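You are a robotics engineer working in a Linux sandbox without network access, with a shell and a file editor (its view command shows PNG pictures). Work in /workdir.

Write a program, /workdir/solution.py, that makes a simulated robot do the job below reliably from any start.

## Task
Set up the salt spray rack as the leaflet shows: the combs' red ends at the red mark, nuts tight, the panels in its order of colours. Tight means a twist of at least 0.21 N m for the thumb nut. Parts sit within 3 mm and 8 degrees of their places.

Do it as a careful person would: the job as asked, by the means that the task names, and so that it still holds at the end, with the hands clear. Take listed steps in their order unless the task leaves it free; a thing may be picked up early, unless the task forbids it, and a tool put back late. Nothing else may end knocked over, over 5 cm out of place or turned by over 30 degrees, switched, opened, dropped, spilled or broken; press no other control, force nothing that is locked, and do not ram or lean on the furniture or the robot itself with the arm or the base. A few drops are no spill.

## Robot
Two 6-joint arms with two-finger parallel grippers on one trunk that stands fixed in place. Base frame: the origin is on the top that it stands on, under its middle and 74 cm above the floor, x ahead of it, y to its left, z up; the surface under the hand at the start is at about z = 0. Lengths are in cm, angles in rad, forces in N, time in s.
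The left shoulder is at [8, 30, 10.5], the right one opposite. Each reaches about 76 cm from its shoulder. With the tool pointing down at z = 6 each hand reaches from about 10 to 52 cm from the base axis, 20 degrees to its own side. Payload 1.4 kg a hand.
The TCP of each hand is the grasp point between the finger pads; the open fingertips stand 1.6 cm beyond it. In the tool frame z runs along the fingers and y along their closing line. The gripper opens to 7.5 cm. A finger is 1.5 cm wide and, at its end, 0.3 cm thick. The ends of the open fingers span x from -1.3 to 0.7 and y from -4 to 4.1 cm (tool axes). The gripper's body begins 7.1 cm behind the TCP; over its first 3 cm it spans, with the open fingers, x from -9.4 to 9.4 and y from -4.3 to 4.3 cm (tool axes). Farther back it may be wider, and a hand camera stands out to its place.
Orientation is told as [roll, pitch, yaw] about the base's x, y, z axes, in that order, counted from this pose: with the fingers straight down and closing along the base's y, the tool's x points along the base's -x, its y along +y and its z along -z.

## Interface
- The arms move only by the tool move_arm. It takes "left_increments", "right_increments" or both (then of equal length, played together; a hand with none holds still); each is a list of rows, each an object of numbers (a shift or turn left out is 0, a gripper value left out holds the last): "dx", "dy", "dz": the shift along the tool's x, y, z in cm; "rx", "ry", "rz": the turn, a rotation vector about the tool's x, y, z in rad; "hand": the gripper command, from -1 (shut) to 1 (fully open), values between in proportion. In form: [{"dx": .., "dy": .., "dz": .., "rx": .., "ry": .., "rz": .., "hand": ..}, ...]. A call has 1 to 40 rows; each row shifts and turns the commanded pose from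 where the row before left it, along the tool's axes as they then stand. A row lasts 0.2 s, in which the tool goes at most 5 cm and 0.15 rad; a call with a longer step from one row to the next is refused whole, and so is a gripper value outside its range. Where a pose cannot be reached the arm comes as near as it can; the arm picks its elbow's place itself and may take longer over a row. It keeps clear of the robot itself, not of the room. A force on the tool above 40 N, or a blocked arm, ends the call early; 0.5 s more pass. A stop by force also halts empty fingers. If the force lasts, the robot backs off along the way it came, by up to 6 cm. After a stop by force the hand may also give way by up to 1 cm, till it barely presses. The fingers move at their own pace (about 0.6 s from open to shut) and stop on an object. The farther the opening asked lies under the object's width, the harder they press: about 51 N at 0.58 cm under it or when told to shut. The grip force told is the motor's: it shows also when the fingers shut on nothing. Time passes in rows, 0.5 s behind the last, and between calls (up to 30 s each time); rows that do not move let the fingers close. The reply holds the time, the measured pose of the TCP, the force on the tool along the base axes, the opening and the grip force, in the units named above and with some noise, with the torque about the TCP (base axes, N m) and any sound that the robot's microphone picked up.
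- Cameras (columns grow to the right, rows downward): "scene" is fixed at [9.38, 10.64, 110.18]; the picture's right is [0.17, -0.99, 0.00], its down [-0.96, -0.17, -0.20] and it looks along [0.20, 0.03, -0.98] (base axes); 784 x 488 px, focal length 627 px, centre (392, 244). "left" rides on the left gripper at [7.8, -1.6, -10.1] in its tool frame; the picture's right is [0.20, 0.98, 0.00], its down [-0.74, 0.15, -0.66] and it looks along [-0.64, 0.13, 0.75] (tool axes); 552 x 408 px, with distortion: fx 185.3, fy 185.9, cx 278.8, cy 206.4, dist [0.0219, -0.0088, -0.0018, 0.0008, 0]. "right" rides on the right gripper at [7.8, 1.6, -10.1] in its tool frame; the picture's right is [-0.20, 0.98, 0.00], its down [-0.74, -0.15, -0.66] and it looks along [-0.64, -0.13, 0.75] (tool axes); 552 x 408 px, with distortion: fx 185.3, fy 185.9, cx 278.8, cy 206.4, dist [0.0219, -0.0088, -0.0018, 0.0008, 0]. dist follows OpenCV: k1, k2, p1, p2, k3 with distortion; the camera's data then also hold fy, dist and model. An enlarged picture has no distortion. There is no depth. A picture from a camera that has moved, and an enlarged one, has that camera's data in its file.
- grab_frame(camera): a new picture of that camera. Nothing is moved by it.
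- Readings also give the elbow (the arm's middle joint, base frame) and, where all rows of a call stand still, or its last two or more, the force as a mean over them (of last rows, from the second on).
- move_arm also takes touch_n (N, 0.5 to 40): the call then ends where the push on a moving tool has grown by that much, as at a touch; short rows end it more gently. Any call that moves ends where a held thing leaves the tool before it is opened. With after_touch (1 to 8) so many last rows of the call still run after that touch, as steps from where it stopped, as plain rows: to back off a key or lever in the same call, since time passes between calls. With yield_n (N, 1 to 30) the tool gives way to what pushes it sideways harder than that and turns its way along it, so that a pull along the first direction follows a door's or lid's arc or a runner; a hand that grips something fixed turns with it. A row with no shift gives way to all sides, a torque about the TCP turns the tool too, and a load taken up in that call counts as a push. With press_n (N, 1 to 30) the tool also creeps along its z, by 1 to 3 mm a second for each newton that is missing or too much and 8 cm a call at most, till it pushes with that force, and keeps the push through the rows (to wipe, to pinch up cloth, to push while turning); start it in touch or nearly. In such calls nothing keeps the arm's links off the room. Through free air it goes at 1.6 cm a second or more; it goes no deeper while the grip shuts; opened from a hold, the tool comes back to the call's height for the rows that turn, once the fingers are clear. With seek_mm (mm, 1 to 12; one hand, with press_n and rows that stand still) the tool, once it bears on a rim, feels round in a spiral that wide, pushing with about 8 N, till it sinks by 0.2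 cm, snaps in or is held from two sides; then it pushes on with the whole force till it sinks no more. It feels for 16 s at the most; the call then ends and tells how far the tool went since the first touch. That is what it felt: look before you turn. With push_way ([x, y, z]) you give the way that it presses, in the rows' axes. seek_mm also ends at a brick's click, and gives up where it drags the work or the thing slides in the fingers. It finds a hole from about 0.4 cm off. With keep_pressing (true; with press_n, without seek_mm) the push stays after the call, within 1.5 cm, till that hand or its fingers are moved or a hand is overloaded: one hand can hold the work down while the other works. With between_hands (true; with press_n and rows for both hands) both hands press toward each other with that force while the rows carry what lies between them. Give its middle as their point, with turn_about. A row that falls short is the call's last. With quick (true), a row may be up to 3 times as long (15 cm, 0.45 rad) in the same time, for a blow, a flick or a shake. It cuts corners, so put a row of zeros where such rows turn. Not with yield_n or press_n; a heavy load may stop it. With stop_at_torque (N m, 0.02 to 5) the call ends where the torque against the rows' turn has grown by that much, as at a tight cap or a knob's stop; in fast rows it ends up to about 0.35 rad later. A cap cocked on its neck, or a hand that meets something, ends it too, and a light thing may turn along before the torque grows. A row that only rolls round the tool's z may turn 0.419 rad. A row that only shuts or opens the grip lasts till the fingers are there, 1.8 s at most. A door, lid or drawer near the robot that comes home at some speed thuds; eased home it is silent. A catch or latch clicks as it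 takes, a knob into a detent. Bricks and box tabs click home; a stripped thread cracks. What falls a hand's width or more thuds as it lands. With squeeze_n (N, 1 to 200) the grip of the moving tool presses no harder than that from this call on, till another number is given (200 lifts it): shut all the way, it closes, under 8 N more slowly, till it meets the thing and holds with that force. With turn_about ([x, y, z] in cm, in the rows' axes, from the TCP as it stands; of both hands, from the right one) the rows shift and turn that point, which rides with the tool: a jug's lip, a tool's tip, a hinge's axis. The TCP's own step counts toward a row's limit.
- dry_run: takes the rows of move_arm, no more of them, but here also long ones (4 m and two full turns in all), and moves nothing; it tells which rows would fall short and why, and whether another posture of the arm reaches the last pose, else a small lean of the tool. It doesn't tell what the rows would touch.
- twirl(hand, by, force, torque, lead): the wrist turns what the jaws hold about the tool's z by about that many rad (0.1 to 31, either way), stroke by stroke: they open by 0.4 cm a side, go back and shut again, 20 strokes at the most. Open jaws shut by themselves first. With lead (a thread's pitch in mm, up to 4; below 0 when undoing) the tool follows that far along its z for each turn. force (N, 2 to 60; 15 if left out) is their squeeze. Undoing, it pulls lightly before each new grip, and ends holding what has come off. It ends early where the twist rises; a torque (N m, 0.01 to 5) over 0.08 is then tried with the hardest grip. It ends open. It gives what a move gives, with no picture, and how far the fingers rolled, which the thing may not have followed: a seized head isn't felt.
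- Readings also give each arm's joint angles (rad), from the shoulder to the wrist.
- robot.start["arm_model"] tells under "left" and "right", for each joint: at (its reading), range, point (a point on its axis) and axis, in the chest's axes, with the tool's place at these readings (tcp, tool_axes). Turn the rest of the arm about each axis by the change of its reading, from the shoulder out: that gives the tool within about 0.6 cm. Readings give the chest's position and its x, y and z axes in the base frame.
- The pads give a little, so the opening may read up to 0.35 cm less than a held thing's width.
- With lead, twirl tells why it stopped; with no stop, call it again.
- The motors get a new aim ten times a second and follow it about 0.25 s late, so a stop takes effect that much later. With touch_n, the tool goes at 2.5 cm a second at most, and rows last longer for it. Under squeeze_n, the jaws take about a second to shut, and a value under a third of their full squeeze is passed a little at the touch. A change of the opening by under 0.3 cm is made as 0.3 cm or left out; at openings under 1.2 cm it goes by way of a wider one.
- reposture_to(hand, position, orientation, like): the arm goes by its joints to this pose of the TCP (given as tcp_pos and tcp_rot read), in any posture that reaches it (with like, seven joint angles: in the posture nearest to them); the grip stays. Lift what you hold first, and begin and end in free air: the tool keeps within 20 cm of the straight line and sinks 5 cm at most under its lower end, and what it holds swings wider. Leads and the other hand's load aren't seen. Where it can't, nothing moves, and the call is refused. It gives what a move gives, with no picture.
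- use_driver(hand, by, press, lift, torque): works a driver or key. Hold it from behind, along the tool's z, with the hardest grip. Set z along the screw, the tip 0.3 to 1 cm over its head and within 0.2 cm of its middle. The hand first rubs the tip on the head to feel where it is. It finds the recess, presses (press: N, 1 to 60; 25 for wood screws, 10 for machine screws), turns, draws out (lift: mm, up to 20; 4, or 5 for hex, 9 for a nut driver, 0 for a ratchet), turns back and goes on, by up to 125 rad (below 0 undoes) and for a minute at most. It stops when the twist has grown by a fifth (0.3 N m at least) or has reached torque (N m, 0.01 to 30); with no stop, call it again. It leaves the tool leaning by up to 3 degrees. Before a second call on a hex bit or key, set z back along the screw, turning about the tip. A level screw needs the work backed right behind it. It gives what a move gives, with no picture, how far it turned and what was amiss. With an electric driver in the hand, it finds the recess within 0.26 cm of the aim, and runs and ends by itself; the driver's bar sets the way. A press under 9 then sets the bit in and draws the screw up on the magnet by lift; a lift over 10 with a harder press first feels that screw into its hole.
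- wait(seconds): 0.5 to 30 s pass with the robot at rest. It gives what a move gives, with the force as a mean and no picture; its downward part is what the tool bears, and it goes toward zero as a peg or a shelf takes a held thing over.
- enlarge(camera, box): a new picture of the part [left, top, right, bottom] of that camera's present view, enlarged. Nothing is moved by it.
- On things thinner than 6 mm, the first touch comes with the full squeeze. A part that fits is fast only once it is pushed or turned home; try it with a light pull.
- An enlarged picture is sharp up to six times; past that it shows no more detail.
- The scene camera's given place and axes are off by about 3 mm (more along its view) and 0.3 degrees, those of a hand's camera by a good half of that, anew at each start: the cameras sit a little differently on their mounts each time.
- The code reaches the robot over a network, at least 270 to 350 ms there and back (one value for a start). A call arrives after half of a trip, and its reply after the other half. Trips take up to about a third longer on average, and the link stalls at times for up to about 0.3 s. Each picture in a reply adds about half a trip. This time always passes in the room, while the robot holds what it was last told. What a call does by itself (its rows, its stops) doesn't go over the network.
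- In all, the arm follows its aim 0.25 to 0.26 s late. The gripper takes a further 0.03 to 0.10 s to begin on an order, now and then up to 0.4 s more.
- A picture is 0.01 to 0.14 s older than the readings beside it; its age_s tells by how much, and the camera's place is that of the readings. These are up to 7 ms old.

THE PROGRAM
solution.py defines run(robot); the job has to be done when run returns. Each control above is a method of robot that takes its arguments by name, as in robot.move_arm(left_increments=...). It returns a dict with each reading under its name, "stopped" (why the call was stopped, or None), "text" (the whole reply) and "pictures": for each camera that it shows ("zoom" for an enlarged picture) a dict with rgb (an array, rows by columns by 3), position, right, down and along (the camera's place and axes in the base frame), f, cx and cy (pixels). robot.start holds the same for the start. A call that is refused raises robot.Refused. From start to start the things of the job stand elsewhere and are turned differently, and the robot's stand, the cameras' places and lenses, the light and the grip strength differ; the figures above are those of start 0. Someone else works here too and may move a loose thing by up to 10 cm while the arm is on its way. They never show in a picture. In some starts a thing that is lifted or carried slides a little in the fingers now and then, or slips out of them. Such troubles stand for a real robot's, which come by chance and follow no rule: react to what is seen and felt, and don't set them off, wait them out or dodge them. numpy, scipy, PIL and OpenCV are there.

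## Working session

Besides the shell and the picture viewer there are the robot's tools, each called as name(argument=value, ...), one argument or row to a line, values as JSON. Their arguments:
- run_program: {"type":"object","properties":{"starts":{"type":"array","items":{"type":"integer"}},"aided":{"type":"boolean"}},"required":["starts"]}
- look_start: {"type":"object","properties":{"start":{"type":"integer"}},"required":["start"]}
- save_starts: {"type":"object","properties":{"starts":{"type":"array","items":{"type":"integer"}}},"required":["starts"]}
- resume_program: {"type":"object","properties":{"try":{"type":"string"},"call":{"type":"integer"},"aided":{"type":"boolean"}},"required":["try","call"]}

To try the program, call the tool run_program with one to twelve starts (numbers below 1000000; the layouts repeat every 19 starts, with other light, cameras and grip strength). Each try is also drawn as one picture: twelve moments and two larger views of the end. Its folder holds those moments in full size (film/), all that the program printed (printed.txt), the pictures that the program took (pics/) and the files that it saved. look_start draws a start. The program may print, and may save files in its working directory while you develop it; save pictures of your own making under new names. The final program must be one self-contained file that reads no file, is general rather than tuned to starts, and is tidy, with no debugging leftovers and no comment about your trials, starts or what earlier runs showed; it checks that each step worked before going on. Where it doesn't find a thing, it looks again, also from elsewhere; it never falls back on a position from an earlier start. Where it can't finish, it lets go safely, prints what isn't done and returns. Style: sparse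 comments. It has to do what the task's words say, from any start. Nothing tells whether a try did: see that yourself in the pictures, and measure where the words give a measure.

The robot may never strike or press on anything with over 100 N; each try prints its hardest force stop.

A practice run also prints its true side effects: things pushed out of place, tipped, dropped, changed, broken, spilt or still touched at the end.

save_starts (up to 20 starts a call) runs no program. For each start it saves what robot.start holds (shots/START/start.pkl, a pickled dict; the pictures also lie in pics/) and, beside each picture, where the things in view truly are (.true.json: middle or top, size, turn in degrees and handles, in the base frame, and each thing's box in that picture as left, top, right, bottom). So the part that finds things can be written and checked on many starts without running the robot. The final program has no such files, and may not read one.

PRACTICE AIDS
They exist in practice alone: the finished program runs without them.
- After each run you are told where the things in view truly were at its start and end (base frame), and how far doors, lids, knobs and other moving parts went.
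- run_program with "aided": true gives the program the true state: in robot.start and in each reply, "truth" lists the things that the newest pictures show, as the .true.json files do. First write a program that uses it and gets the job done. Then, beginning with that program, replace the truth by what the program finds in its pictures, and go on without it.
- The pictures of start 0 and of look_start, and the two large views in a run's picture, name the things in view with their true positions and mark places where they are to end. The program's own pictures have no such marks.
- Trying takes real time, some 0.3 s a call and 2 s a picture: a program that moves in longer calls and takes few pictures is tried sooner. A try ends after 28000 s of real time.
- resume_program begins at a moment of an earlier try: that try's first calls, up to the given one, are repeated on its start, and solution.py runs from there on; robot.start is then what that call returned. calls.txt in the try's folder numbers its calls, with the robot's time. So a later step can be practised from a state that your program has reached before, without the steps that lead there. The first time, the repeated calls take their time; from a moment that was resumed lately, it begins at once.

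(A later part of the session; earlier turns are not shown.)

```bash
cd /workdir; cat src/p7*
```

```text
# ---------------------------------------------------------------- the job

COLOURS = {"red": (0.6, 0, -1.1), "blue": (-0.3, 0.38, -1.0), "green": (-0.55, -0.3, -0.75),
           "gold": (0.1, -0.45, -0.7), "silver": (-0.1, -0.02, -0.7), "black": (-0.05, -0.03, -1.35)}

THREAD, PITCH, TIGHT = 0.7, 0.125, 0.35
NUT_GRIP, NUT_OPENING, NUT_STEP = 2.45, 3.7, 0.13


def name_colours(tints):
    """Gives six tints one name each, or None if that is in doubt."""
    if tints[:, 3].min() < 40:
        return None
    cost = (((tints[:, None, :3] / tints[:, None, 3:] - np.array(list(COLOURS.values()))) * [1, 1, 0.5]) ** 2).sum(2)
    orders = np.array(list(itertools.permutations(range(6))))
    totals = cost[np.arange(6), orders].sum(1)
    best, second = np.argsort(totals)[:2]
    return [list(COLOURS)[i] for i in orders[best]] if totals[second] - totals[best] > 0.06 else None


def around(point, radius):
    return point + box(-radius, radius, -radius, radius, -0.5 * radius, 0.5 * radius)


def moved(shape, A, B):
    corners = np.vstack(shape.corners)
    return norm(apply(A, corners) - apply(B, corners), axis=1).max()


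class Job:
    def __init__(self, robot):
        self.robot, self.world = robot, World(robot)
        self.arms, self.base = self.world.arms, self.world.base
        self.placed, self.order, self.turning = {}, None, None

    # ------------------------------------------------------------ moving

    def travel(self, arm, q):
        for _ in range(4):
            arm.resync()
            room = Room(self.world, arm)
            try:
                arm.follow(room.paced(room.route(arm.q, q)))
            except Barred:
                continue
            if np.abs(arm.q - q).max() < 2.5 * DEG:
                return
        raise Trouble(f"the {arm.name} arm does not get there")

    def glide(self, arm, poses, step=0.8, learn=False):
        """Moves the tool along straight lines through some poses."""
        arm.resync()
        rows, last = [], arm.true_tool()
        for pose in poses:
            d = untwist(inv(last) @ pose)
            count = int(max(norm(d[:3]), 12 * norm(d[3:])) / step) + 1
            rows += [blend(last, pose, t) for t in np.arange(1, count + 1) / count]
            last = pose
        Q, room = arm.reach(np.array(rows))
        if room[-1] < -0.03:
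            raise Trouble(f"out of reach of the {arm.name} arm")
        arm.follow(np.clip(Q, LOW, HIGH), learn)

    def stand_off(self, arm, pose, distances):
        """Goes to the first of the poses at these distances that is in reach and clear."""
        Q, room = arm.reach(np.array([pose(d) for d in distances]))
        clear = Room(self.world, arm).clearance(Q, 1.0)
        good = np.flatnonzero((room > 0.01) & (clear >= clear[-1] - 0.05))
        if not len(good):
            raise Trouble(f"out of reach of the {arm.name} arm")
        self.travel(arm, Q[good[0]])
        return distances[good[0]]

    def park(self, arm):
        if np.abs(arm.q - REST).max() > 0.06:
            self.travel(arm, REST)

    # ------------------------------------------------------------ looking

    def look(self, camera, points=None, things=None, handled=None):
        picture = self.world.shoot(camera, points)
        seen = self.world.review(picture, things, handled)
        if things is None:
            if not self.world.surveyed:
                self.world.measure_table(picture)
            self.world.search_all(picture)
        return seen

    def viewpoint(self, point):
        """An empty arm and joint angles from which its camera sees a point well."""
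        options = []
        for arm in self.arms:
            if not arm.held:
                Q = RNG.uniform([-1.7, -0.9, -0.8, -1.3, -0.7, -1.8], [1.7, 0.9, 1.0, -0.15, 0.7, 1.8], (8000, 6))
                T = arm.true_tool(Q)
                Y = apply(inv(T @ arm.camera.local), point[None])[:, 0]
                U, rise = arm.camera.lens.pixels(Y), unit((T @ arm.camera.local)[:, :3, 3] - point)[:, 2]
                good = (Y[:, 2] > 10) & (np.abs(U - [276, 105]) < [150, 60]).all(1) & (T[:, 2, 3] > 14)
                cost = np.abs(norm(Y, axis=1) - 24) + 15 * np.abs(rise - 0.8) + RNG.uniform(0, 12, len(Q))
                best = np.flatnonzero(good)[np.argsort(cost[good])[:30]]
                if len(best):
                    options += [(cost[i], arm, Q[i]) for i in best[Room(self.world, arm).clearance(Q[best]) > 3]]
        for _, arm, q in sorted(options, key=first):
            pose = arm.true_tool(q) @ arm.camera.local
            if not self.world.cover(arm.camera, pose=pose).hides(apply(inv(pose), point[None] + 3 * UP))[0]:
                return arm, q
        return min(options, key=first)[1:] if options else None

    def look_at(self, point, radius):
        choice = self.viewpoint(point)
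        if choice is None:
            return self.look(self.world.cameras["scene"], around(point, 2 * radius))
        arm, q = choice
        if not self.world.other(arm).held:
            self.park(self.world.other(arm))
        if not arm.held:
            arm.open(OPEN)
        self.travel(arm, q)
        seen = self.look(arm.camera)
        return {**seen, **{t: s for t, s in self.look(arm.camera, around(point, radius)).items() if s is not None}}

    def look_round(self, wanted, tries):
        """Looks from here and there, most of all where little has been seen, till these things are found."""
        world = self.world
        for _ in range(tries):
            unsure = [t for t in wanted if t.known and t.sightings < 2]
            if unsure:
                self.look_at(unsure[0].pose[:3, 3], 10)
            elif all(t.known for t in wanted):
                return
            else:
                odds = world.interest ** 2 * world.over_table(world.cells)
                self.look_at(world.cells[RNG.choice(len(odds), p=odds / odds.sum())], 12)

    def survey(self):
        world, scene = self.world, self.world.cameras["scene"]
        for arm in self.arms:
            arm.resync()
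            arm.follow([arm.q + [0, -0.15, -0.1, 0, 0, 0], REST])
        self.look(scene)
        for y in np.linspace(world.table[0] + 25, world.table[1] - 25, 3):
            self.look(scene, box(5, 58, y - 20, y + 20, 0, 5))
        for arm in self.arms:
            for swing in (-0.85, 0, 0.85):
                q = REST + [swing * arm.side, 0, 0, 0, 0, 0]
                if Room(world, arm).clearance(q)[0] > 2 and (swing <= 0 or abs(world.table[arm.side > 0]) > 60):
                    self.travel(arm, q)
                    self.look(arm.camera)
            self.park(arm)
        self.look_round(world.things, 14)
        world.surveyed = True

    def colour_order(self):
        """Reads the leaflet's row of panels from the red end, and names the panels."""
        world, panels = self.world, self.world.all(PANEL)
        for _ in range(8):
            order, names = name_colours(world.leaflet.tints), name_colours(np.array([p.tints[0] for p in panels]))
            if order and names:
                for panel, name in zip(panels, names):
                    panel.colour = name
                self.order = [panels[names.index(colour)] for colour in order]
                return
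            self.look_round([world.leaflet, world.block], 10)
            thing, point = (world.block, 6 * UP) if order else (world.leaflet, LEAFLET.patches[3][0])
            if thing.known:
                self.look_at(apply(thing.pose, point[None])[0], 10)
        raise Trouble("the colours cannot be told")

    # ------------------------------------------------------------ taking

    def grasp(self, thing, way):
        world, arm, handling = self.world, way.arm, HANDLING[thing.shape]
        approach, planned = handling.twins[way.twin] @ handling.approaches[way.family], thing.pose

        def goal(back):
            return thing.pose @ approach @ shift(z=-back)

        def check(seen):
            if True not in seen and thing.known and not isinstance(thing.parent, Arm):
                world.doubt(thing)
            if True not in seen or not thing.known or moved(thing.shape, planned, thing.pose) > 1.3:
                raise Trouble(f"the {thing} is not where it was")

        def close_look():
            return self.look(arm.camera, around(goal(-1)[:3, 3], 3.5), [thing]).get(thing)

        def settle(back):
            return arm.settle(arm.reach(goal(back))[0], shift(z=0.8), np.array([0.12, 0.09, 0.12, 0.02, 0.03, 0.02]), 4)

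        arm.open(way.opening)
        back = self.stand_off(arm, goal, (7, 5, BACK))
        check([self.look(arm.camera).get(thing), thing.known and close_look()])
        above = goal(BACK)
        try:
            tight = way.opening - handling.spans[way.family] < 1.5
            self.glide(arm, [goal(back - 0.7), goal(2.5 if tight else 1.5)], learn=True)
            check([close_look() is not False])
            if tight:
                settle(2.5)
            self.glide(arm, [goal(0)], 0.5)
            if settle(0) > 4:
                raise Trouble(f"the fingers do not get round the {thing}")
            arm.shut(handling.squeeze)
            if abs(arm.width + 0.1 - handling.widths[way.family]) > 0.45:
                raise Trouble(f"the fingers missed the {thing}")
        except Trouble:
            arm.open(way.opening)
            if (inv(above) @ arm.true_tool())[2, 3] > 0.5:
                self.glide(arm, [above])
            raise
        slip = untwist(inv(goal(0)) @ arm.true_tool()) * [1, 0, 1, 0, 1, 0]
        G, thing.last, thing.home = handling.grips[way.family], thing.pose, (thing.parent, thing.local)
        A = adjoint(G @ shift(z=0.8))
        world.put(thing, arm, inv(G @ twist(slip)), A @ spread([0.15, 0.03, 0.15], [1, 2, 1]) @ A.T)
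        arm.held, arm.family = thing, way.family

    def find_again(self, arm, thing):
        """Seeks a part around its supposed place, with ever more leeway."""
        frame = np.vstack([around(corner, 2) for corner in apply(thing.pose, np.vstack(thing.shape.corners))])
        return any(self.world.observe(self.world.shoot(arm.camera, points), thing, LEEWAYS) for points in (frame, None))

    def check_hold(self, arm):
        if not self.find_again(arm, arm.held):
            raise Trouble(f"the {arm.held} is not seen in the hand")

    def pick(self, thing, way):
        self.park(self.world.other(way.arm))
        lift = lift_of(thing)
        self.grasp(thing, way)
        self.glide(way.arm, [shift(*lift) @ way.arm.true_tool()], 0.6)
        self.check_hold(way.arm)

    def let_go(self, arm, thing):
        """Opens as wide as there is room for, and draws back."""
        arm.held = None
        poses = arm.true_tool() @ shift(z=-np.array([0, 1, 2, BACK]))
        room, Q = Room(self.world, arm, without=thing), arm.reach(poses)[0]
        width = min(arm.width, HANDLING[thing.shape].widths.max()) + 0.1
        gaps = [gap for gap in (2.8, 2.0, 1.2) if room.clearance(Q, 1.0, width + gap).min() > 0.35]
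        arm.open(width + max(gaps, default=LET_GO))
        self.glide(arm, poses[-1:])

    def hand_over(self, thing, pose, way):
        giver = thing.parent
        self.park(way.arm)
        self.travel(giver, giver.reach(pose)[0])
        self.check_hold(giver)
        self.world.passing = True
        try:
            self.grasp(thing, way)
            self.let_go(giver, thing)
            self.check_hold(way.arm)
        finally:
            self.park(giver if way.arm.held else way.arm)
            self.world.passing = False

    # ------------------------------------------------------------ setting down

    def offset(self, thing, place):
        """A part's pose in its place's frame, turned to the nearest pose that looks the same."""
        M = inv(frame_of(place)) @ thing.pose
        if thing.shape.round:
            return M @ rz(-np.arctan2(M[1, 0] - M[0, 1], M[0, 0] + M[1, 1]))
        return max(M @ np.array(thing.shape.twins), key=np.trace)

    def heights(self, thing, place):
        """How far the corners of a part's underside are above where they belong."""
        return (apply(self.offset(thing, place), thing.shape.feet) - thing.shape.feet)[:, 2]

    def seated(self, thing, place, within=0.25):
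        M = self.offset(thing, place)
        if thing.shape is FUNNEL:
            return norm((M @ shift(z=4))[:3, 3] - 4 * UP) < within + 0.25 and norm(untwist(M)[3:]) < 5 * DEG
        return (norm(M[:2, 3]) < within + (0 if thing.shape is PANEL else 0.15) and norm(untwist(M)[3:]) < 6 * DEG
                and abs(self.heights(thing, place).max()) < within + 0.3 * (M[2, 3] < 0))

    def watch(self, arm, thing, place, width=1.0):
        """Close looks at a part and its seat."""
        things = [place.parent, *self.world.children(place.parent), *([thing] if thing.parent is arm else [])]
        F = frame_of(place) @ shift(z=place.depth)
        spots = {COMB: [(-11, 0, 1, 5), (11, 0, 1, 5)], PANEL: [(0, 0, 1.5, 5)], FUNNEL: [(0, 0, 1.5, 5)]}
        seen = [self.look(arm.camera, around(apply(F, np.array([s[:3]]))[0], width * s[3]), things, thing)
                for s in spots.get(thing.shape, [(0, 0, 0, 4.5)])]
        return any(s.get(thing) for s in seen)

    def steer(self, arm, thing, place, goal, looks):
        """Corrects the arm, and looks again while that takes much, till the part in hand is at its goal."""
        tolerance = HANDLING[thing.shape].tolerance
        for _ in range(max(looks, 1)):
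            if looks and not self.watch(arm, thing, place):
                self.check_hold(arm)
            frame = inv(goal()) @ frame_of(place) @ shift(z=(inv(frame_of(place)) @ goal() @ thing.local)[2, 3])
            error = np.abs(untwist(inv(arm.true_tool() @ frame) @ goal() @ frame) / tolerance).max()
            arm.settle(arm.reach(goal())[0], frame, 0.8 * tolerance)
            if error < 2.5:
                return

    def bring(self, arm, thing, place, twin):
        """Carries a part to just above its seat; returns the tool's pose for any height of the part."""
        def goal(height):
            return frame_of(place) @ shift(z=height) @ twin @ inv(thing.local)

        self.park(self.world.other(arm))
        planned = frame_of(place)
        above = self.stand_off(arm, goal, place.depth + np.array([4, 2.5, 1.2]))
        seen = self.look(arm.camera)
        if not seen.get(thing):
            self.check_hold(arm)
        if place.parent:
            if not place.parent.known or seen.get(place.parent) is False or moved(thing.shape, planned, frame_of(place)) > 1.3:
                raise Trouble(f"the {place.parent} is not where it was")
            self.watch(arm, thing, place, 1 if thing.shape is COMB else 1.8)
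        self.glide(arm, [goal(above - 0.5), goal(place.depth + 0.55)], 0.6, learn=True)
        return goal

    def set_down(self, thing, place, twin):
        arm, world = thing.parent, self.world
        self.glide(arm, [self.bring(arm, thing, place, twin)(-0.15)], 0.3)
< truncated lines 321-346 >
...* min(0.015 * attempt, 0.1)
            arm.follow([start], learn=False)
        raise Trouble(f"the {thing} does not go into its place")

    def touching(self, arm, thing, place):
        """Where a part rests on its seat's rim. The camera judges distance worst, but the height is known."""
        before = self.world.snapshot()
        self.world.loosen(thing, spread(0.1, 0.3))
        self.watch(arm, thing, place)
        sight = unit((thing.pose - arm.camera.pose)[:3, 3]) @ frame_of(place)[:3, :3]
        high = np.clip(self.heights(thing, place).mean() - place.depth, -0.2, 0.2)
        miss = self.offset(thing, place)[:2, 3] - sight[:2] * high / min(sight[2], -0.6)
        self.world.restore(before)
        return miss

    def push_home(self, arm, thing, place, goal):
        """Goes down step by step as long as the part follows; True if it ends in its seat."""
        slides = thing.shape is PANEL
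        across = shift(*frame_of(place)[:3, :2] @ (np.clip(self.offset(thing, place)[:2, 3], -0.1, 0.1) * [1, not slides]))
        lowest = 0.4 if slides else -0.3
        for step in itertools.count(0.9, 0.4):
            height = self.offset(thing, place)[2, 3]
            self.glide(arm, [across @ goal(max(height - step, lowest))], 0.3)
            if height - step < lowest or self.offset(thing, place)[2, 3] > height - 0.25:
                break
        if slides:
            return self.line_up(arm, thing, place, lambda height: across @ goal(height))
        for further in (0.7, 0):
            self.world.loosen(thing, 0.1 * self.world.slack(thing))
            arm.travel += 0.1
            self.watch(arm, thing, place)
            if self.seated(thing, place, 0.6 if thing.shape is BAR else 0.25):
                return True
            if further:
                self.glide(arm, [across @ goal(max(self.offset(thing, place)[2, 3] - 1.2, -further))], 0.3)
        return False

    def line_up(self, arm, panel, slot, goal):
        """Slides a panel to the middle of its slot, just off the bottom, and lets it down till it bears."""
        self.watch(arm, panel, slot)
        level = max(self.offset(panel, slot)[2, 3] + 0.1, 0.35)
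        if level > 1.8:
            return False
        for attempt in range(5):
            if abs(self.offset(panel, slot)[1, 3]) < 0.07 + 0.02 * attempt:
                break
            arm.settle(arm.reach(goal(level))[0], panel.local, np.array([0.2, 0.05, 0.15, DEG, 2 * DEG, 2 * DEG]), 5)
            self.watch(arm, panel, slot)
        while (height := self.offset(panel, slot)[2, 3]) > -0.05:
            arm.follow([arm.q + arm.lowering(arm.q, panel.local[None, :3, 3], min(height + 0.2, 0.45))], learn=False)
            if self.offset(panel, slot)[2, 3] > height - 0.2:
                break
        return True

    def insert(self, thing, place, twin):
        arm = thing.parent
        goal = self.bring(arm, thing, place, twin)
        try:
            for _ in range(3):
                self.enter(arm, thing, place, goal)
                if self.push_home(arm, thing, place, goal):
                    return self.leave(arm, thing, place)
                self.draw_out(arm, thing, place, 0.5)
            raise Trouble(f"the {thing} does not go down in its place")
        except Trouble:
            if arm.held:
                self.draw_out(arm, thing, place, 1.2)
            raise

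    def draw_out(self, arm, thing, place, clear):
        rise = place.depth + clear - self.offset(thing, place)[2, 3]
        self.glide(arm, [shift(*frame_of(place)[:3, 2] * rise) @ arm.true_tool()], 0.4)

    def leave(self, arm, thing, place):
        world = self.world
        arm.relax()
        world.attach(thing, place.parent)
        if thing.shape is PANEL:
            lean = 2.8 * DEG * (place.parent is self.base)  # it leans on by the play of its slot
            pose = place.pose @ shift(-lean, self.offset(thing, place)[1, 3]) @ ry(lean)
            world.put(thing, place.parent, pose, spread([0.05, 0.08, 0.04], [0.3, 0.7, 0.4]))
        else:
            fall = 0.06 + abs(self.offset(thing, place)[2, 3]) * (thing.shape is not NUT)
            world.loosen(thing, spread([0.06, 0.06, fall], {COMB: 0.2, FUNNEL: 3}.get(thing.shape, 2)))
        if thing.shape is NUT:
            arm.held, self.turning = None, (arm, thing)
            return
        self.let_go(arm, thing)
        if not self.watch(arm, thing, place) and not self.find_again(arm, thing):
            world.forget(thing)
            raise Trouble(f"the {thing} is not seen in its place")

    # ------------------------------------------------------------ nuts

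    def sweep(self, arm, nut, place):
        """The turns about the stud, in clockwise order, through which the hand is clear down to the last stroke."""
        angles = np.arange(0, 2 * np.pi, NUT_STEP)
        Q, room = arm.reach(frame_of(place) @ shift(z=NUT_GRIP - THREAD) @ rz(angles) @ DOWN)
        clear = Room(self.world, arm, without=nut, partner=REST).clearance(Q, 1.0, NUT_OPENING)
        order = np.argsort(-Q[:, 5])
        good = ((room > 0.04) & (clear > 0.02))[order]
        runs = [run for run in np.split(np.arange(len(order)), np.flatnonzero(np.diff(good)) + 1) if good[run[0]]]
        return angles[order[max(runs, key=len)]] if runs else []

    def twist_on(self, arm, Q, friction):
        """One stroke, in small steps from the first resistance on; returns the twist and how far it turned."""
        start = arm.q
        try:
            arm.follow(Q[1:], learn=False, stop_at_torque=0.15)
        except Stopped:
            if arm.width < 2:
                raise
        twists = [0.0, arm.torque[2] - friction]
        for q in Q[Q[:, 5] < arm.q[5] - 0.5 * NUT_STEP]:
            if np.mean(twists[-2:]) >= TIGHT:
                break
            arm.follow([q], learn=False)
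            twists.append(arm.torque[2] - friction)
        return np.mean(twists[-2:]), start[5] - arm.q[5]

    def free_nut(self):
        if self.turning:
            self.let_go(*self.turning)
            self.turning = None

    def tighten(self, nut, place):
        def grips(angles, lower=0.0):
            return frame_of(place) @ shift(z=self.offset(nut, place)[2, 3] + NUT_GRIP - lower) @ rz(angles) @ DOWN

        def near(arm):
            return self.turning == (arm, nut)

        arm, angles = max(((a, self.sweep(a, nut, place)) for a in self.arms), key=lambda s: len(s[1]) + 15 * near(s[0]) * (len(s[1]) > 6))
        if len(angles) < 4:
            raise Trouble("there is no room to turn the nut")
        if not near(arm) or np.abs(arm.reach(grips(angles))[0] - arm.q).max(1).min() > 0.15:
            self.free_nut()
        arm.open(NUT_OPENING)
        if not self.turning:
            self.park(self.world.other(arm))
            self.stand_off(arm, lambda back: grips(angles[-1], -back), (BACK, 2.0))
            self.look(arm.camera)
            self.watch(arm, nut, place)
            self.glide(arm, [grips(angles[-1])], 0.5)
        total, frictions, self.turning = 0.0, [0.12], (arm, nut)
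        for stroke in itertools.count():
            arm.resync()
            Q = arm.reach(grips(angles, -0.1))[0]
            arm.follow(Q[max(np.abs(Q - arm.q).max(1).argmin(), 1)::-1], learn=False)
            frictions.append(-arm.torque[2])
            if stroke % 3 == 0:
                self.world.loosen(nut, spread([0.02, 0.02, 0.1], 0.3))
                self.watch(arm, nut, place)
            arm.settle(arm.reach(grips(angles[0]))[0], shift(z=1.3), np.array([0.15, 0.2, 0.15, 0.03, 0.03, 0.1]), 4)
            arm.shut(200)
            if abs(arm.width - 2.7) > 0.3:
                raise Trouble("the fingers missed the nut")
            caught = self.offset(nut, place)[2, 3] < -0.3 and total < 45
            twist, turned = self.twist_on(arm, arm.reach(grips(angles, 0 if caught else 0.15))[0], max(np.median(frictions), 0.1))
            total += turned
            nut.local = shift(z=-min(turned * PITCH / (2 * np.pi), max(self.offset(nut, place)[2, 3] + THREAD, 0))) @ nut.local
            arm.relax(NUT_OPENING)
            if twist >= TIGHT or total > 70:
                break
        self.free_nut()
        self.world.loosen(nut, spread([0.02, 0.02, 0.15], 0.3))
        self.watch(arm, nut, place)
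        if twist < TIGHT or self.offset(nut, place)[2, 3] > 0.3 - THREAD:
            raise Trouble("the nut is not tight on its bar")

    # ------------------------------------------------------------ the steps

    def sits(self, thing, place):
        if not thing.known or isinstance(thing.parent, Arm):
            return False
        if thing.shape is NUT:
            return norm(self.offset(thing, place)[:2, 3]) < 0.4 and -1 < self.offset(thing, place)[2, 3] < 0.4
        return self.seated(thing, place, 0.22 if thing.shape is PANEL else 0.3)

    def advance(self, parts, place, chance):
        """Makes the next move that brings one of some equal parts nearer to a place."""
        self.free_nut()
        self.look_round([self.base], 10)
        if not any(t.known for t in parts):
            self.look_round(parts, 10)
        if not self.base.known or not any(t.known for t in parts):
            raise Trouble(f"the base or a {parts[0]} is not found")
        thing, plan = next_move(self.world, parts, place, list(self.placed), chance)
        if not plan:
            raise Trouble(f"no way to bring the {thing} to its place")
        self.carry_out(thing, plan)

    def carry_out(self, thing, plan):
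        _, way, (where, how) = plan
        if not isinstance(thing.parent, Arm):
            self.pick(thing, way)
        elif isinstance(how, Way):
            self.hand_over(thing, where, how)
        elif where.parent:
            self.insert(thing, where, how)
        else:
            self.set_down(thing, where, how)

    def put_aside(self):
        for arm in self.arms:
            if arm.held and (plan := Planner(self.world, arm.held, 0.5).aside(arm.held.last[:3, 3])):
                self.carry_out(arm.held, plan)

    def deliver(self, parts, place):
        troubles = 0
        for move in range(30):
            try:
                for thing in parts:
                    if self.sits(thing, place):
                        if thing.shape is NUT:
                            self.tighten(thing, place)
                        self.placed[thing] = place
                        return
                if troubles > 2:
                    troubles = 0
                    self.put_aside()
                self.advance(parts, place, 0.2 + 0.3 * max(move - 1, 0))
            except Trouble as trouble:
                print("trying anew:", trouble)
                self.recover()
                troubles = troubles + 1 if any(arm.held for arm in self.arms) else 0
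        raise Trouble(f"a {parts[0]} could not be put in its place")

    def recover(self):
        """Finds out what the hands still hold, and looks for what is lost."""
        for _ in range(3):
            try:
                self.free_nut()
                for arm in self.arms:
                    thing = arm.held
                    if thing and thing.parent is not arm:
                        self.let_go(arm, thing)
                    elif thing and not self.holds(arm):
                        print(f"the {thing} has left the hand")
                        self.seek_fallen(arm, thing)
                if not all(t.known for t in self.world.things):
                    self.look(self.world.cameras["scene"])
                    self.look_round([t for t in self.world.things if t.last is not None], 3)
                return
            except Trouble as trouble:
                print("trying anew:", trouble)

    def seek_fallen(self, arm, thing):
        """Looks first in the slot or socket that the part came from, then on the table."""
        world, fell, (parent, local) = self.world, thing.pose, thing.home
        arm.held = None
        if isinstance(parent, Thing) and parent.known and norm((parent.pose @ local - fell)[:3, 3]) < 9:
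            world.put(thing, parent, local, spread(0.1, 1.5))
            if self.find_again(arm, thing):
                return
        world.put(thing, None, fell, spread(1, 1))
        world.forget(thing)
        self.look(arm.camera)

    def holds(self, arm):
        arm.play([arm.command])
        return arm.width > max(HANDLING[arm.held.shape].widths[arm.family] - 0.6, 0.04)

    def fit_all(self, shape):
        for pose in SEATS[shape]:
            if not any(np.allclose(p.pose, pose) for p in self.placed.values()):
                self.deliver([t for t in self.world.all(shape) if t not in self.placed], Place(self.base, pose, HANDLING[shape].depth))

    def fit_panels(self):
        """Fills the slots from the far end, but leaves for later a panel that is hard to get at."""
        while waiting := [(p, Slot(self.world, x)) for p, x in zip(self.order, SLOTS) if p not in self.placed]:
            options = []
            for panel, slot in waiting[::-1]:
                plan = panel.known and self.base.known and Planner(self.world, panel, 0.2).plan(slot)
                options.append((plan[0] if plan else np.inf, panel, slot))
                if options[-1][0] < 6:
                    break
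            _, panel, slot = min(options, key=first)
            self.deliver([panel], slot)

    def inspect(self):
        """Looks at the rack from here and there, and strikes off the parts that do not sit well."""
        for x in (-6, 6):
            self.look_at(apply(self.base.pose, np.array([[x, -1, 5]]))[0], 12)
        for thing, place in list(self.placed.items()):
            if thing.shape in (PANEL, FUNNEL) and not self.sits(thing, place):
                print(f"the {thing} does not sit well")
                del self.placed[thing]

    def missing(self):
        return [t for t in self.world.things if t.shape in HANDLING and not (t in self.placed and self.sits(t, self.placed[t]))]

    def work(self):
        if not self.world.surveyed:
            self.survey()
        if not self.order:
            self.colour_order()
        for _ in range(3):
            for shape in (COMB, BAR, NUT):
                self.fit_all(shape)
            self.fit_panels()
            for shape in (CYLINDER, FUNNEL):
                self.fit_all(shape)
            self.inspect()
            if all(t in self.placed for t in self.missing()):
                return

    def stand_down(self):
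        for _ in range(3):
            try:
                self.put_aside()
                for arm in self.arms:
                    self.park(arm)
                return
            except Trouble:
                self.recover()


def run(robot):
    job = Job(robot)
    try:
        job.work()
    except Trouble as trouble:
        print("giving up:", trouble)
    job.stand_down()
    print("not done: " + ", ".join(map(str, job.missing())) if job.missing() else "the rack is set up")
```

```bash
cd /workdir; sed -n 318,350p src/p7*; cat src/p4*
```

```text
    def set_down(self, thing, place, twin):
        arm, world = thing.parent, self.world
        self.glide(arm, [self.bring(arm, thing, place, twin)(-0.15)], 0.3)
        pose = shift(z=-place.pose[2, 3]) @ place.pose @ twin
        pose[:2, 3] = thing.pose[:2, 3]
        world.put(thing, None, pose, world.on_table(thing.shape, pose, 0.3, 2))
        arm.relax()
        self.let_go(arm, thing)
        self.look(arm.camera)

    def enter(self, arm, thing, place, goal):
        """Feels for the seat's mouth, and aims anew by where the part is seen to touch."""
        feet, aim, drifts = apply(thing.local, thing.shape.feet), np.zeros(2), []
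        sunk = {CYLINDER: 0.33, FUNNEL: 0.3}.get(thing.shape, 0.17)

        def hover():
            q = arm.reach(shift(*frame_of(place)[:3, :2] @ aim) @ goal(place.depth))[0]
            return arm.true_tool(q - arm.lowering(q, feet, 0.3))

        for attempt in range(12):
            self.steer(arm, thing, place, hover, 0 if attempt % 4 else 4)
            aimed = aim + ((thing.pose - hover() @ thing.local)[:3, 3] @ frame_of(place)[:3, :2])
            start, drop = arm.q, self.offset(thing, place)[2, 3] - place.depth + 0.45 + sunk
            arm.follow([start + arm.lowering(start, feet.mean(0)[None], drop)], learn=False)
            heights = self.heights(thing, place)
            if heights.max() < place.depth - sunk or heights.min() < 0.05:
                return
            drifts.append(self.touching(arm, thing, place) - aimed)
            aim = np.clip(-np.mean(drifts[-3:], 0), -0.4, 0.4) + RNG.normal(size=2) * min(0.015 * attempt, 0.1)
            arm.follow([start], learn=False)
        raise Trouble(f"the {thing} does not go into its place")

    def touching(self, arm, thing, place):

# ---------------------------------------------------------------- what is known

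LEEWAYS = (1, 3, 8)


class Thing:
    """Something with an uncertain pose, kept relative to the table, an arm or another thing."""

    def __init__(self, shape, slot, parent=None, local=None):
        self.shape, self.slot, self.parent, self.local = shape, slot, parent, local
        self.colour, self.misses, self.sightings, self.last, self.home = None, 0, 0, None, None
        self.cast, self.tints = np.zeros(2), np.zeros((6, 4))

    def __str__(self):
        return f"{self.colour} panel" if self.colour else self.shape.name

    @property
    def pose(self):
        if isinstance(self.parent, Arm):
            return self.parent.true_tool() @ self.local
        return self.parent.pose @ self.local if self.parent else self.local

    @property
    def known(self):
        return self.local is not None and (not isinstance(self.parent, Thing) or self.parent.known)


class World:
    """A Kalman filter over the arms' reading errors, the cameras' places and the things' poses."""
    PLAY = np.array([0.22, 0.2, 0.2, 0.25, 0.25, 0.25]) * DEG
    IN_SLOT = spread([0.03, 0.1, 0.02], [0.2, 2, 0.5])

    def __init__(self, robot):
        self.robot = robot
        self.arms = [Arm(robot, "left"), Arm(robot, "right")]
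        slots = (np.arange(6) + 6 * i for i in itertools.count())
        for arm in self.arms:
            arm.slot = np.concatenate([next(slots) for _ in range(4)])
        shapes = (LEAFLET, BASE, BLOCK, FUNNEL, CYLINDER, COMB, NUT, BAR, STAND, PANEL)
        self.things = [Thing(s, next(slots)) for s in shapes for _ in range(s.count)]
        self.leaflet, self.base, self.block = self.things[:3]
        self.cameras = {name: Thing(None, next(slots)) for name in ("scene", "left", "right")}
        self.P = np.zeros((next(slots)[0],) * 2)
        self.table = [-30.0, 42.0]
        self.surveyed = self.passing = False
        self.cells = grid(np.arange(0, 60, 4.0), np.arange(-88, 90, 4.0), [1.0])
        self.interest = np.ones(len(self.cells))
        for panel, x in zip(self.all(PANEL), BLOCK_SLOTS):
            self.put(panel, self.block, shift(x, 0, 0.6), self.IN_SLOT)
        for name, arm in (("scene", None), ("left", self.arms[0]), ("right", self.arms[1])):
            camera = self.cameras[name]
            camera.name, camera.lens = name, Lens(robot.start["pictures"][name])
            if arm:
                camera.mount = inv(arm.tool(arm.q)) @ camera.lens.given
                self.put(camera, arm, camera.mount, spread(0.18, 0.2))
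                offsets, sags = np.array([0.7, 0.7, 0.9, 3, 3, 3]) * DEG, np.array([0, 0.6, 0.6, 0.6, 0.6, 0]) * DEG
                self.P[arm.slot, arm.slot] = np.r_[offsets, sags, self.PLAY, [1.5] * 3, [0.35 * DEG] * 3] ** 2
                self.update(self.locate(arm)[1][:3], np.zeros(3), 0.5 ** 2 * np.eye(3))
                arm.camera = camera
            else:
                self.put(camera, None, camera.lens.given, spread([0.3, 0.3, 0.7], 0.3))

    def all(self, shape):
        return [t for t in self.things if t.shape is shape]

    def known(self):
        return [t for t in self.things if t.known]

    def children(self, parent):
        return [t for t in self.things if t.parent is parent and t.local is not None]

    def other(self, arm):
        return self.arms[arm is self.arms[0]]

    def put(self, thing, parent, local, C):
        thing.parent, thing.local, thing.misses = parent, local, 0
        self.P[thing.slot] = self.P[:, thing.slot] = 0
        self.loosen(thing, C)

    def loosen(self, thing, C):
        self.P[np.ix_(thing.slot, thing.slot)] += C

    def locate(self, node):
        """A pose, and how it depends on the filter's state."""
        H = np.zeros((6, len(self.P)))
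        if node is None:
            return np.eye(4), H
        if isinstance(node, Arm):
            T, J = node.true_tool(), node.jacobian(node.true_angles(node.q))
            H[:, node.slot] = np.hstack([J, J * node.loads(node.q), J, adjoint(inv(T) @ shift(*node.root))])
            return T, H
        T, H = self.locate(node.parent)
        H = adjoint(inv(node.local)) @ H
        H[:, node.slot] += np.eye(6)
        return T @ node.local, H

    def relative(self, thing, to):
        (A, Ha), (B, Hb) = self.locate(to), self.locate(thing)
        M = inv(A) @ B
        return M, Hb - adjoint(inv(M)) @ Ha

    def attach(self, thing, parent):
        self.age()
        thing.local, H = self.relative(thing, parent)
        thing.parent = parent
        self.P[thing.slot] = H @ self.P
        self.P[:, thing.slot] = self.P @ H.T

    def age(self):
        """Play in the joints is forgotten as they move."""
        for arm in self.arms:
            keep, slot = np.exp(-arm.travel / 0.8), arm.slot[12:18]
            arm.errors[12:18] *= keep
            self.P[slot] *= keep[:, None]
            self.P[:, slot] *= keep
            self.P[slot, slot] += (1 - keep ** 2) * self.PLAY ** 2 + np.minimum(0.4 * arm.travel, 0.1 * DEG) ** 2
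            arm.travel[:] = 0

    def surprise(self, H, z, R):
        return z @ np.linalg.solve(H @ self.P @ H.T + R, z)

    def update(self, H, z, R):
        K = np.linalg.solve(H @ self.P @ H.T + R, H @ self.P).T
        self.P = self.P - K @ H @ self.P
        self.P = (self.P + self.P.T) / 2
        change = K @ z
        for arm in self.arms:
            arm.errors = arm.errors + change[arm.slot]
        for thing in self.things + list(self.cameras.values()):
            if thing.local is not None:
                thing.local = thing.local @ twist(change[thing.slot])

    def snapshot(self):
        nodes = self.things + list(self.cameras.values())
        return self.P.copy(), [a.errors.copy() for a in self.arms], [(t, t.parent, t.local) for t in nodes]

    def restore(self, snapshot):
        self.P = snapshot[0].copy()
        for arm, errors in zip(self.arms, snapshot[1]):
            arm.errors = errors.copy()
        for thing, parent, local in snapshot[2]:
            thing.parent, thing.local = parent, local

    @staticmethod
    def on_table(shape, pose, shifts, yaw):
        """The spread of something that can only slide and turn on the table."""
        A = adjoint(inv(pose) @ shift(*pose[:3, 3]))
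        C = A @ spread([shifts, shifts, shape.lift], [0.1, 0.1, yaw]) @ A.T
        if shape.round:
            C[5], C[:, 5], C[5, 5] = 0, 0, 1e-6
        return C

    def slack(self, thing):
        """How far a thing may be from where it was left without being sought anew."""
        if thing.parent is None:
            return self.on_table(thing.shape, thing.pose, 0.25, 40 / norm(np.ptp(np.vstack(thing.shape.corners), axis=0)) ** 1.2)
        if isinstance(thing.parent, Arm):
            A = adjoint(inv(thing.local) @ shift(z=0.8))
            return A @ spread([0.2, 0.05, 0.2], [1, 3, 1]) @ A.T
        return spread(0.1, 0.8)

    def balls(self, arm, q):
        B = arm_balls(arm.side, arm.width)
        F = arm.true_frames(q)[B[:, 4].astype(int)]
        return np.c_[apply(F, B[:, None, :3])[:, 0], B[:, 3:]]

    def cover(self, camera, but=(), pose=None):
        back = inv(camera.pose if pose is None else pose)
        shapes = [(t.shape, back @ t.pose, 0.08) for t in self.known() if t not in but]
        balls = [np.c_[np.linspace((0, 0, 3), (-24, 0, 60), 16), np.full(16, 4.5)]]
        for arm in self.arms:
            balls.append(np.c_[np.linspace(arm.root - 7 * UP, arm.root + 2 * UP, 3), np.full(3, 5.0)])
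            B = self.balls(arm, arm.q)
            if camera.parent is arm:
                tool = inv(camera.local)
                shapes += [(FINGER, tool @ k @ shift(y=arm.width / 2), 0.18) for k in (np.eye(4), MIRROR)]
                shapes.append((PALM, tool, 0.3))
                B = B[B[:, 4] < 2] if pose is None else B[:0]
            balls.append(B[:, :4] + [0, 0, 0, 0.3])
        balls = np.vstack(balls)
        return Cover(shapes, np.c_[apply(back, balls[:, :3]), balls[:, 3]])

    # ------------------------------------------------------------ looking

    def shoot(self, camera, around=None):
        """A picture, enlarged around some points if they are given."""
        if around is None:
            data = self.robot.grab_frame(camera=camera.name)["pictures"][camera.name]
        else:
            wide = camera.lens
            U = np.clip(wide.pixels(apply(inv(camera.pose), around)), 0, wide.size)
            size = wide.size * np.clip((np.ptp(U, axis=0) / wide.size).max(), 0.22, 1)
            corner = np.clip((U.min(0) + U.max(0) - size) / 2, 0, wide.size - size)
            frame = np.r_[corner, corner + size].astype(int).tolist()
            data = self.robot.enlarge(camera=camera.name, box=frame)["pictures"]["zoom"]
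        picture = Picture(data, camera)
        if camera.parent:
            camera.parent.note(camera.parent.q, picture.given @ inv(camera.mount))
        self.age()
        return picture

    def observe(self, picture, thing, leeways=(1,)):
        """Refines a thing's pose. True if it is there, False if it is not, None if the picture cannot tell."""
        M, H = self.relative(thing, picture.eye)
        if not picture.may_show(apply(M, thing.shape.spots[:, :3])):
            return None
        C, slack, cover = 2 * H @ self.P @ H.T + spread(0.03, 0.1), self.slack(thing), self.cover(picture.eye, [thing])
        fit = Fit(picture, thing.shape, M, C, cover)
        enough, granted = 0.7 * fit.points, 0
        for leeway in leeways:
            if fit.points >= 25 and fit.quality < 0.8:
                wider = max((Fit(picture, thing.shape, M, C + leeway ** 2 * slack, cover, coarse)
                             for coarse in ((0, 4) if picture.focal[0] > 300 else (0,))), key=lambda f: f.quality * (f.points >= enough))
                if wider.points >= enough and wider.quality > max(fit.quality + 0.12, 0.62):
                    fit, granted = wider, leeway
        self.loosen(thing, granted ** 2 * slack)
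        if fit.points < 25:
            return None
        if fit.quality < 0.5:
            return False if fit.points > 0.4 * fit.contour.whole and fit.contrast < 0.35 else None
        A = adjoint(shift(*fit.contour.X.mean(0)))
        R = fit.noise + A @ spread(0.012 + 0.001 * np.median(fit.contour.Y[:, 2]), 0.1) @ A.T
        if self.surprise(H, fit.shifted, R) > 22:
            if fit.quality < 0.62:
                return None
            self.loosen(thing, 0.1 * slack)
            R = R * max(1, self.surprise(H, fit.shifted, R) / 16)
        self.update(H, fit.shifted, R)
        thing.misses, thing.sightings = 0, thing.sightings + 1
        for patch, total in zip(thing.shape.patches, thing.tints):
            total += picture.tint(apply(fit.M, patch), cover)
        return True

    def bearings(self, picture):
        """Roughly fixes a hand camera's pose by everything known in its picture."""
        camera, H = self.locate(picture.eye)
        C = H @ self.P @ H.T
        if np.trace(C[3:, 3:]) < (1.0 * DEG) ** 2:
            return
        parts = [(t, Contour(picture, t.shape, inv(camera) @ t.pose, self.cover(picture.eye, [t]))) for t in self.known()]
        parts = [(c.Y, c.U, c.N, c.colour) for _, c in parts if len(c.X)]
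        if parts:
            Y, U, N, colour = map(np.concatenate, zip(*parts))
            J = pixel_jacobian(picture, np.eye(4), Y)
            d = align(picture, U, N, colour, J, 1.5 * C + spread(0.2, 0.2))
            J = (J * N[..., None]).sum(1)[colour > 0]
            self.update(H, -d, inv(J.T @ J / max(len(J), 50) + 0.01 * inv(C)) + spread(0.3, 0.3))

    def review(self, picture, things=None, handled=None):
        """Observes known things; those that are not where they were are sought nearby, or forgotten."""
        before = self.snapshot()
        self.bearings(picture)
        seen = {t: self.observe(picture, t, LEEWAYS if t is handled else (1,)) for t in things or self.things if t.known}
        missed = [t for t, there in seen.items() if there is False and t.parent is None]
        if len(missed) > max(2, list(seen.values()).count(True)):
            self.restore(before)
            return {}
        for thing in missed:
            pose, misses = thing.local, thing.misses
            thing.last, thing.local = pose, None
            if not self.search(picture, thing, within=14):
                thing.local, thing.misses = pose, misses
                self.doubt(thing)
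        return seen

    def doubt(self, thing):
        thing.misses += 1
        if thing.misses > 1:
            self.forget(thing)

    def forget(self, thing):
        thing.last, thing.parent, thing.local = thing.pose, None, None
        self.interest += 0.05 + 8 * np.exp(-(norm(self.cells[:, :2] - thing.last[:2, 3], axis=1) / 10) ** 2)

    def over_table(self, X):
        return (X[:, 0] > -9) & (X[:, 0] < 64) & (X[:, 1] > self.table[0] - 2) & (X[:, 1] < self.table[1] + 2)

    def measure_table(self, picture):
        X = grid(np.arange(0, 50, 2.0), np.arange(-110, 110, 2.0), [0])
        Y = apply(inv(picture.eye.pose), X)
        U = picture.pixels(Y)
        bare = (Y[:, 2] > 0.6 * norm(Y, axis=1)) & picture.shows(U) & (picture.sample(picture.maps, SOLID, U) < 0.3)
        ys = X[:110, 1][bare.reshape(-1, 110).sum(0) > 5]
        self.table = [min([self.table[0], *ys]), max([self.table[1], *ys])]

    def overlaps(self, shape, pose):
        X = apply(pose, shape.spots[shape.spots[:, 4] > 0, :3])
        for t in self.known():
            Y = apply(inv(t.pose), X)
            if any(np.mean((Y @ S[:, :3].T + S[:, 3]).max(1) < 0.15) > 0.2 for S in t.shape.solids):
                return True
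        return False

    def search(self, picture, thing, within=None):
        """Seeks a thing whose place is not known, anywhere or within a distance of its last place."""
        def allowed(X):
            return self.over_table(X) & (within is None or norm(X[:, :2] - thing.last[:2, 3], axis=1) < within + extent)

        panels = self.children(thing) if thing is self.block else []
        slots = [BLOCK_SLOTS[self.all(PANEL).index(p)] for p in panels]
        shape = make_block(slots) if panels else thing.shape
        body, extent = shape.spots[shape.spots[:, 4] > 0, :3], norm(shape.spots[:, :2], axis=1).max()
        camera, H = self.locate(picture.eye)
        cover, fits = self.cover(picture.eye), []
        for usual, rest in zip([True] + [False] * 3, shape.rests):
            found = [c for c in candidates(picture, camera, shape, rest, cover, allowed) if allowed(apply(c[1], body)).all()]
            for score, pose in found[:4 if usual else 3]:
                A = adjoint(inv(pose) @ camera) @ H
                C = self.on_table(shape, pose, 0.7, 1.5 * shape.pitch / DEG) + A @ self.P @ A.T + spread(0.03, 0.1)
                fit = Fit(picture, shape, inv(camera) @ pose, C, cover)
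                quality, contrast = (0.42, 0.15) if panels else (0.62 if usual and within is None else 0.72, 0.3)
                if (fit.points > 30 and fit.quality > quality and fit.contrast > contrast
                        and fit.points > 0.45 * fit.contour.whole and not self.overlaps(shape, camera @ fit.M)):
                    fits.append((fit.quality + 0.3 * fit.contrast + 0.2 * score + 0.1 * usual, pose, fit))
        for _, pose, fit in sorted(fits, key=lambda f: -f[0])[:2]:
            before = self.snapshot()
            self.put(thing, None, pose, self.on_table(shape, pose, 3.0, 20))
            self.update(self.relative(thing, picture.eye)[1], fit.shifted, 2 * fit.noise + spread(0.1, 0.3))
            if len(panels) == len(BLOCK_SLOTS) and thing.last is not None and thing.last[:2, 0] @ pose[:2, 0] < 0:
                self.put(thing, None, thing.local @ rz(np.pi), self.on_table(shape, thing.local @ rz(np.pi), 0.3, 1))
            for panel, x in zip(panels, slots):
                self.put(panel, thing, shift(x, 0, 0.6), self.IN_SLOT)
                panel.tints[:] = 0
            seen = [self.observe(picture, panel) for panel in panels]
            if seen.count(True) >= min(len(panels), 4) and False not in seen:
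                thing.sightings = 1
                return True
            self.restore(before)
        return False

    def search_all(self, picture):
        failed = set()
        for thing in self.things:
            if thing.local is None and thing.shape not in failed and not self.search(picture, thing):
                failed.add(thing.shape)
        Y = apply(inv(picture.eye.pose), self.cells)
        clear = (Y[:, 2] > 2) & picture.shows(picture.pixels(Y), 20)
        clear[clear] = ~self.cover(picture.eye).hides(Y[clear])
        self.interest[clear] *= 1 - 0.8 * ramp(picture.focal[0] / norm(Y[clear], axis=1), 2, 8)
```

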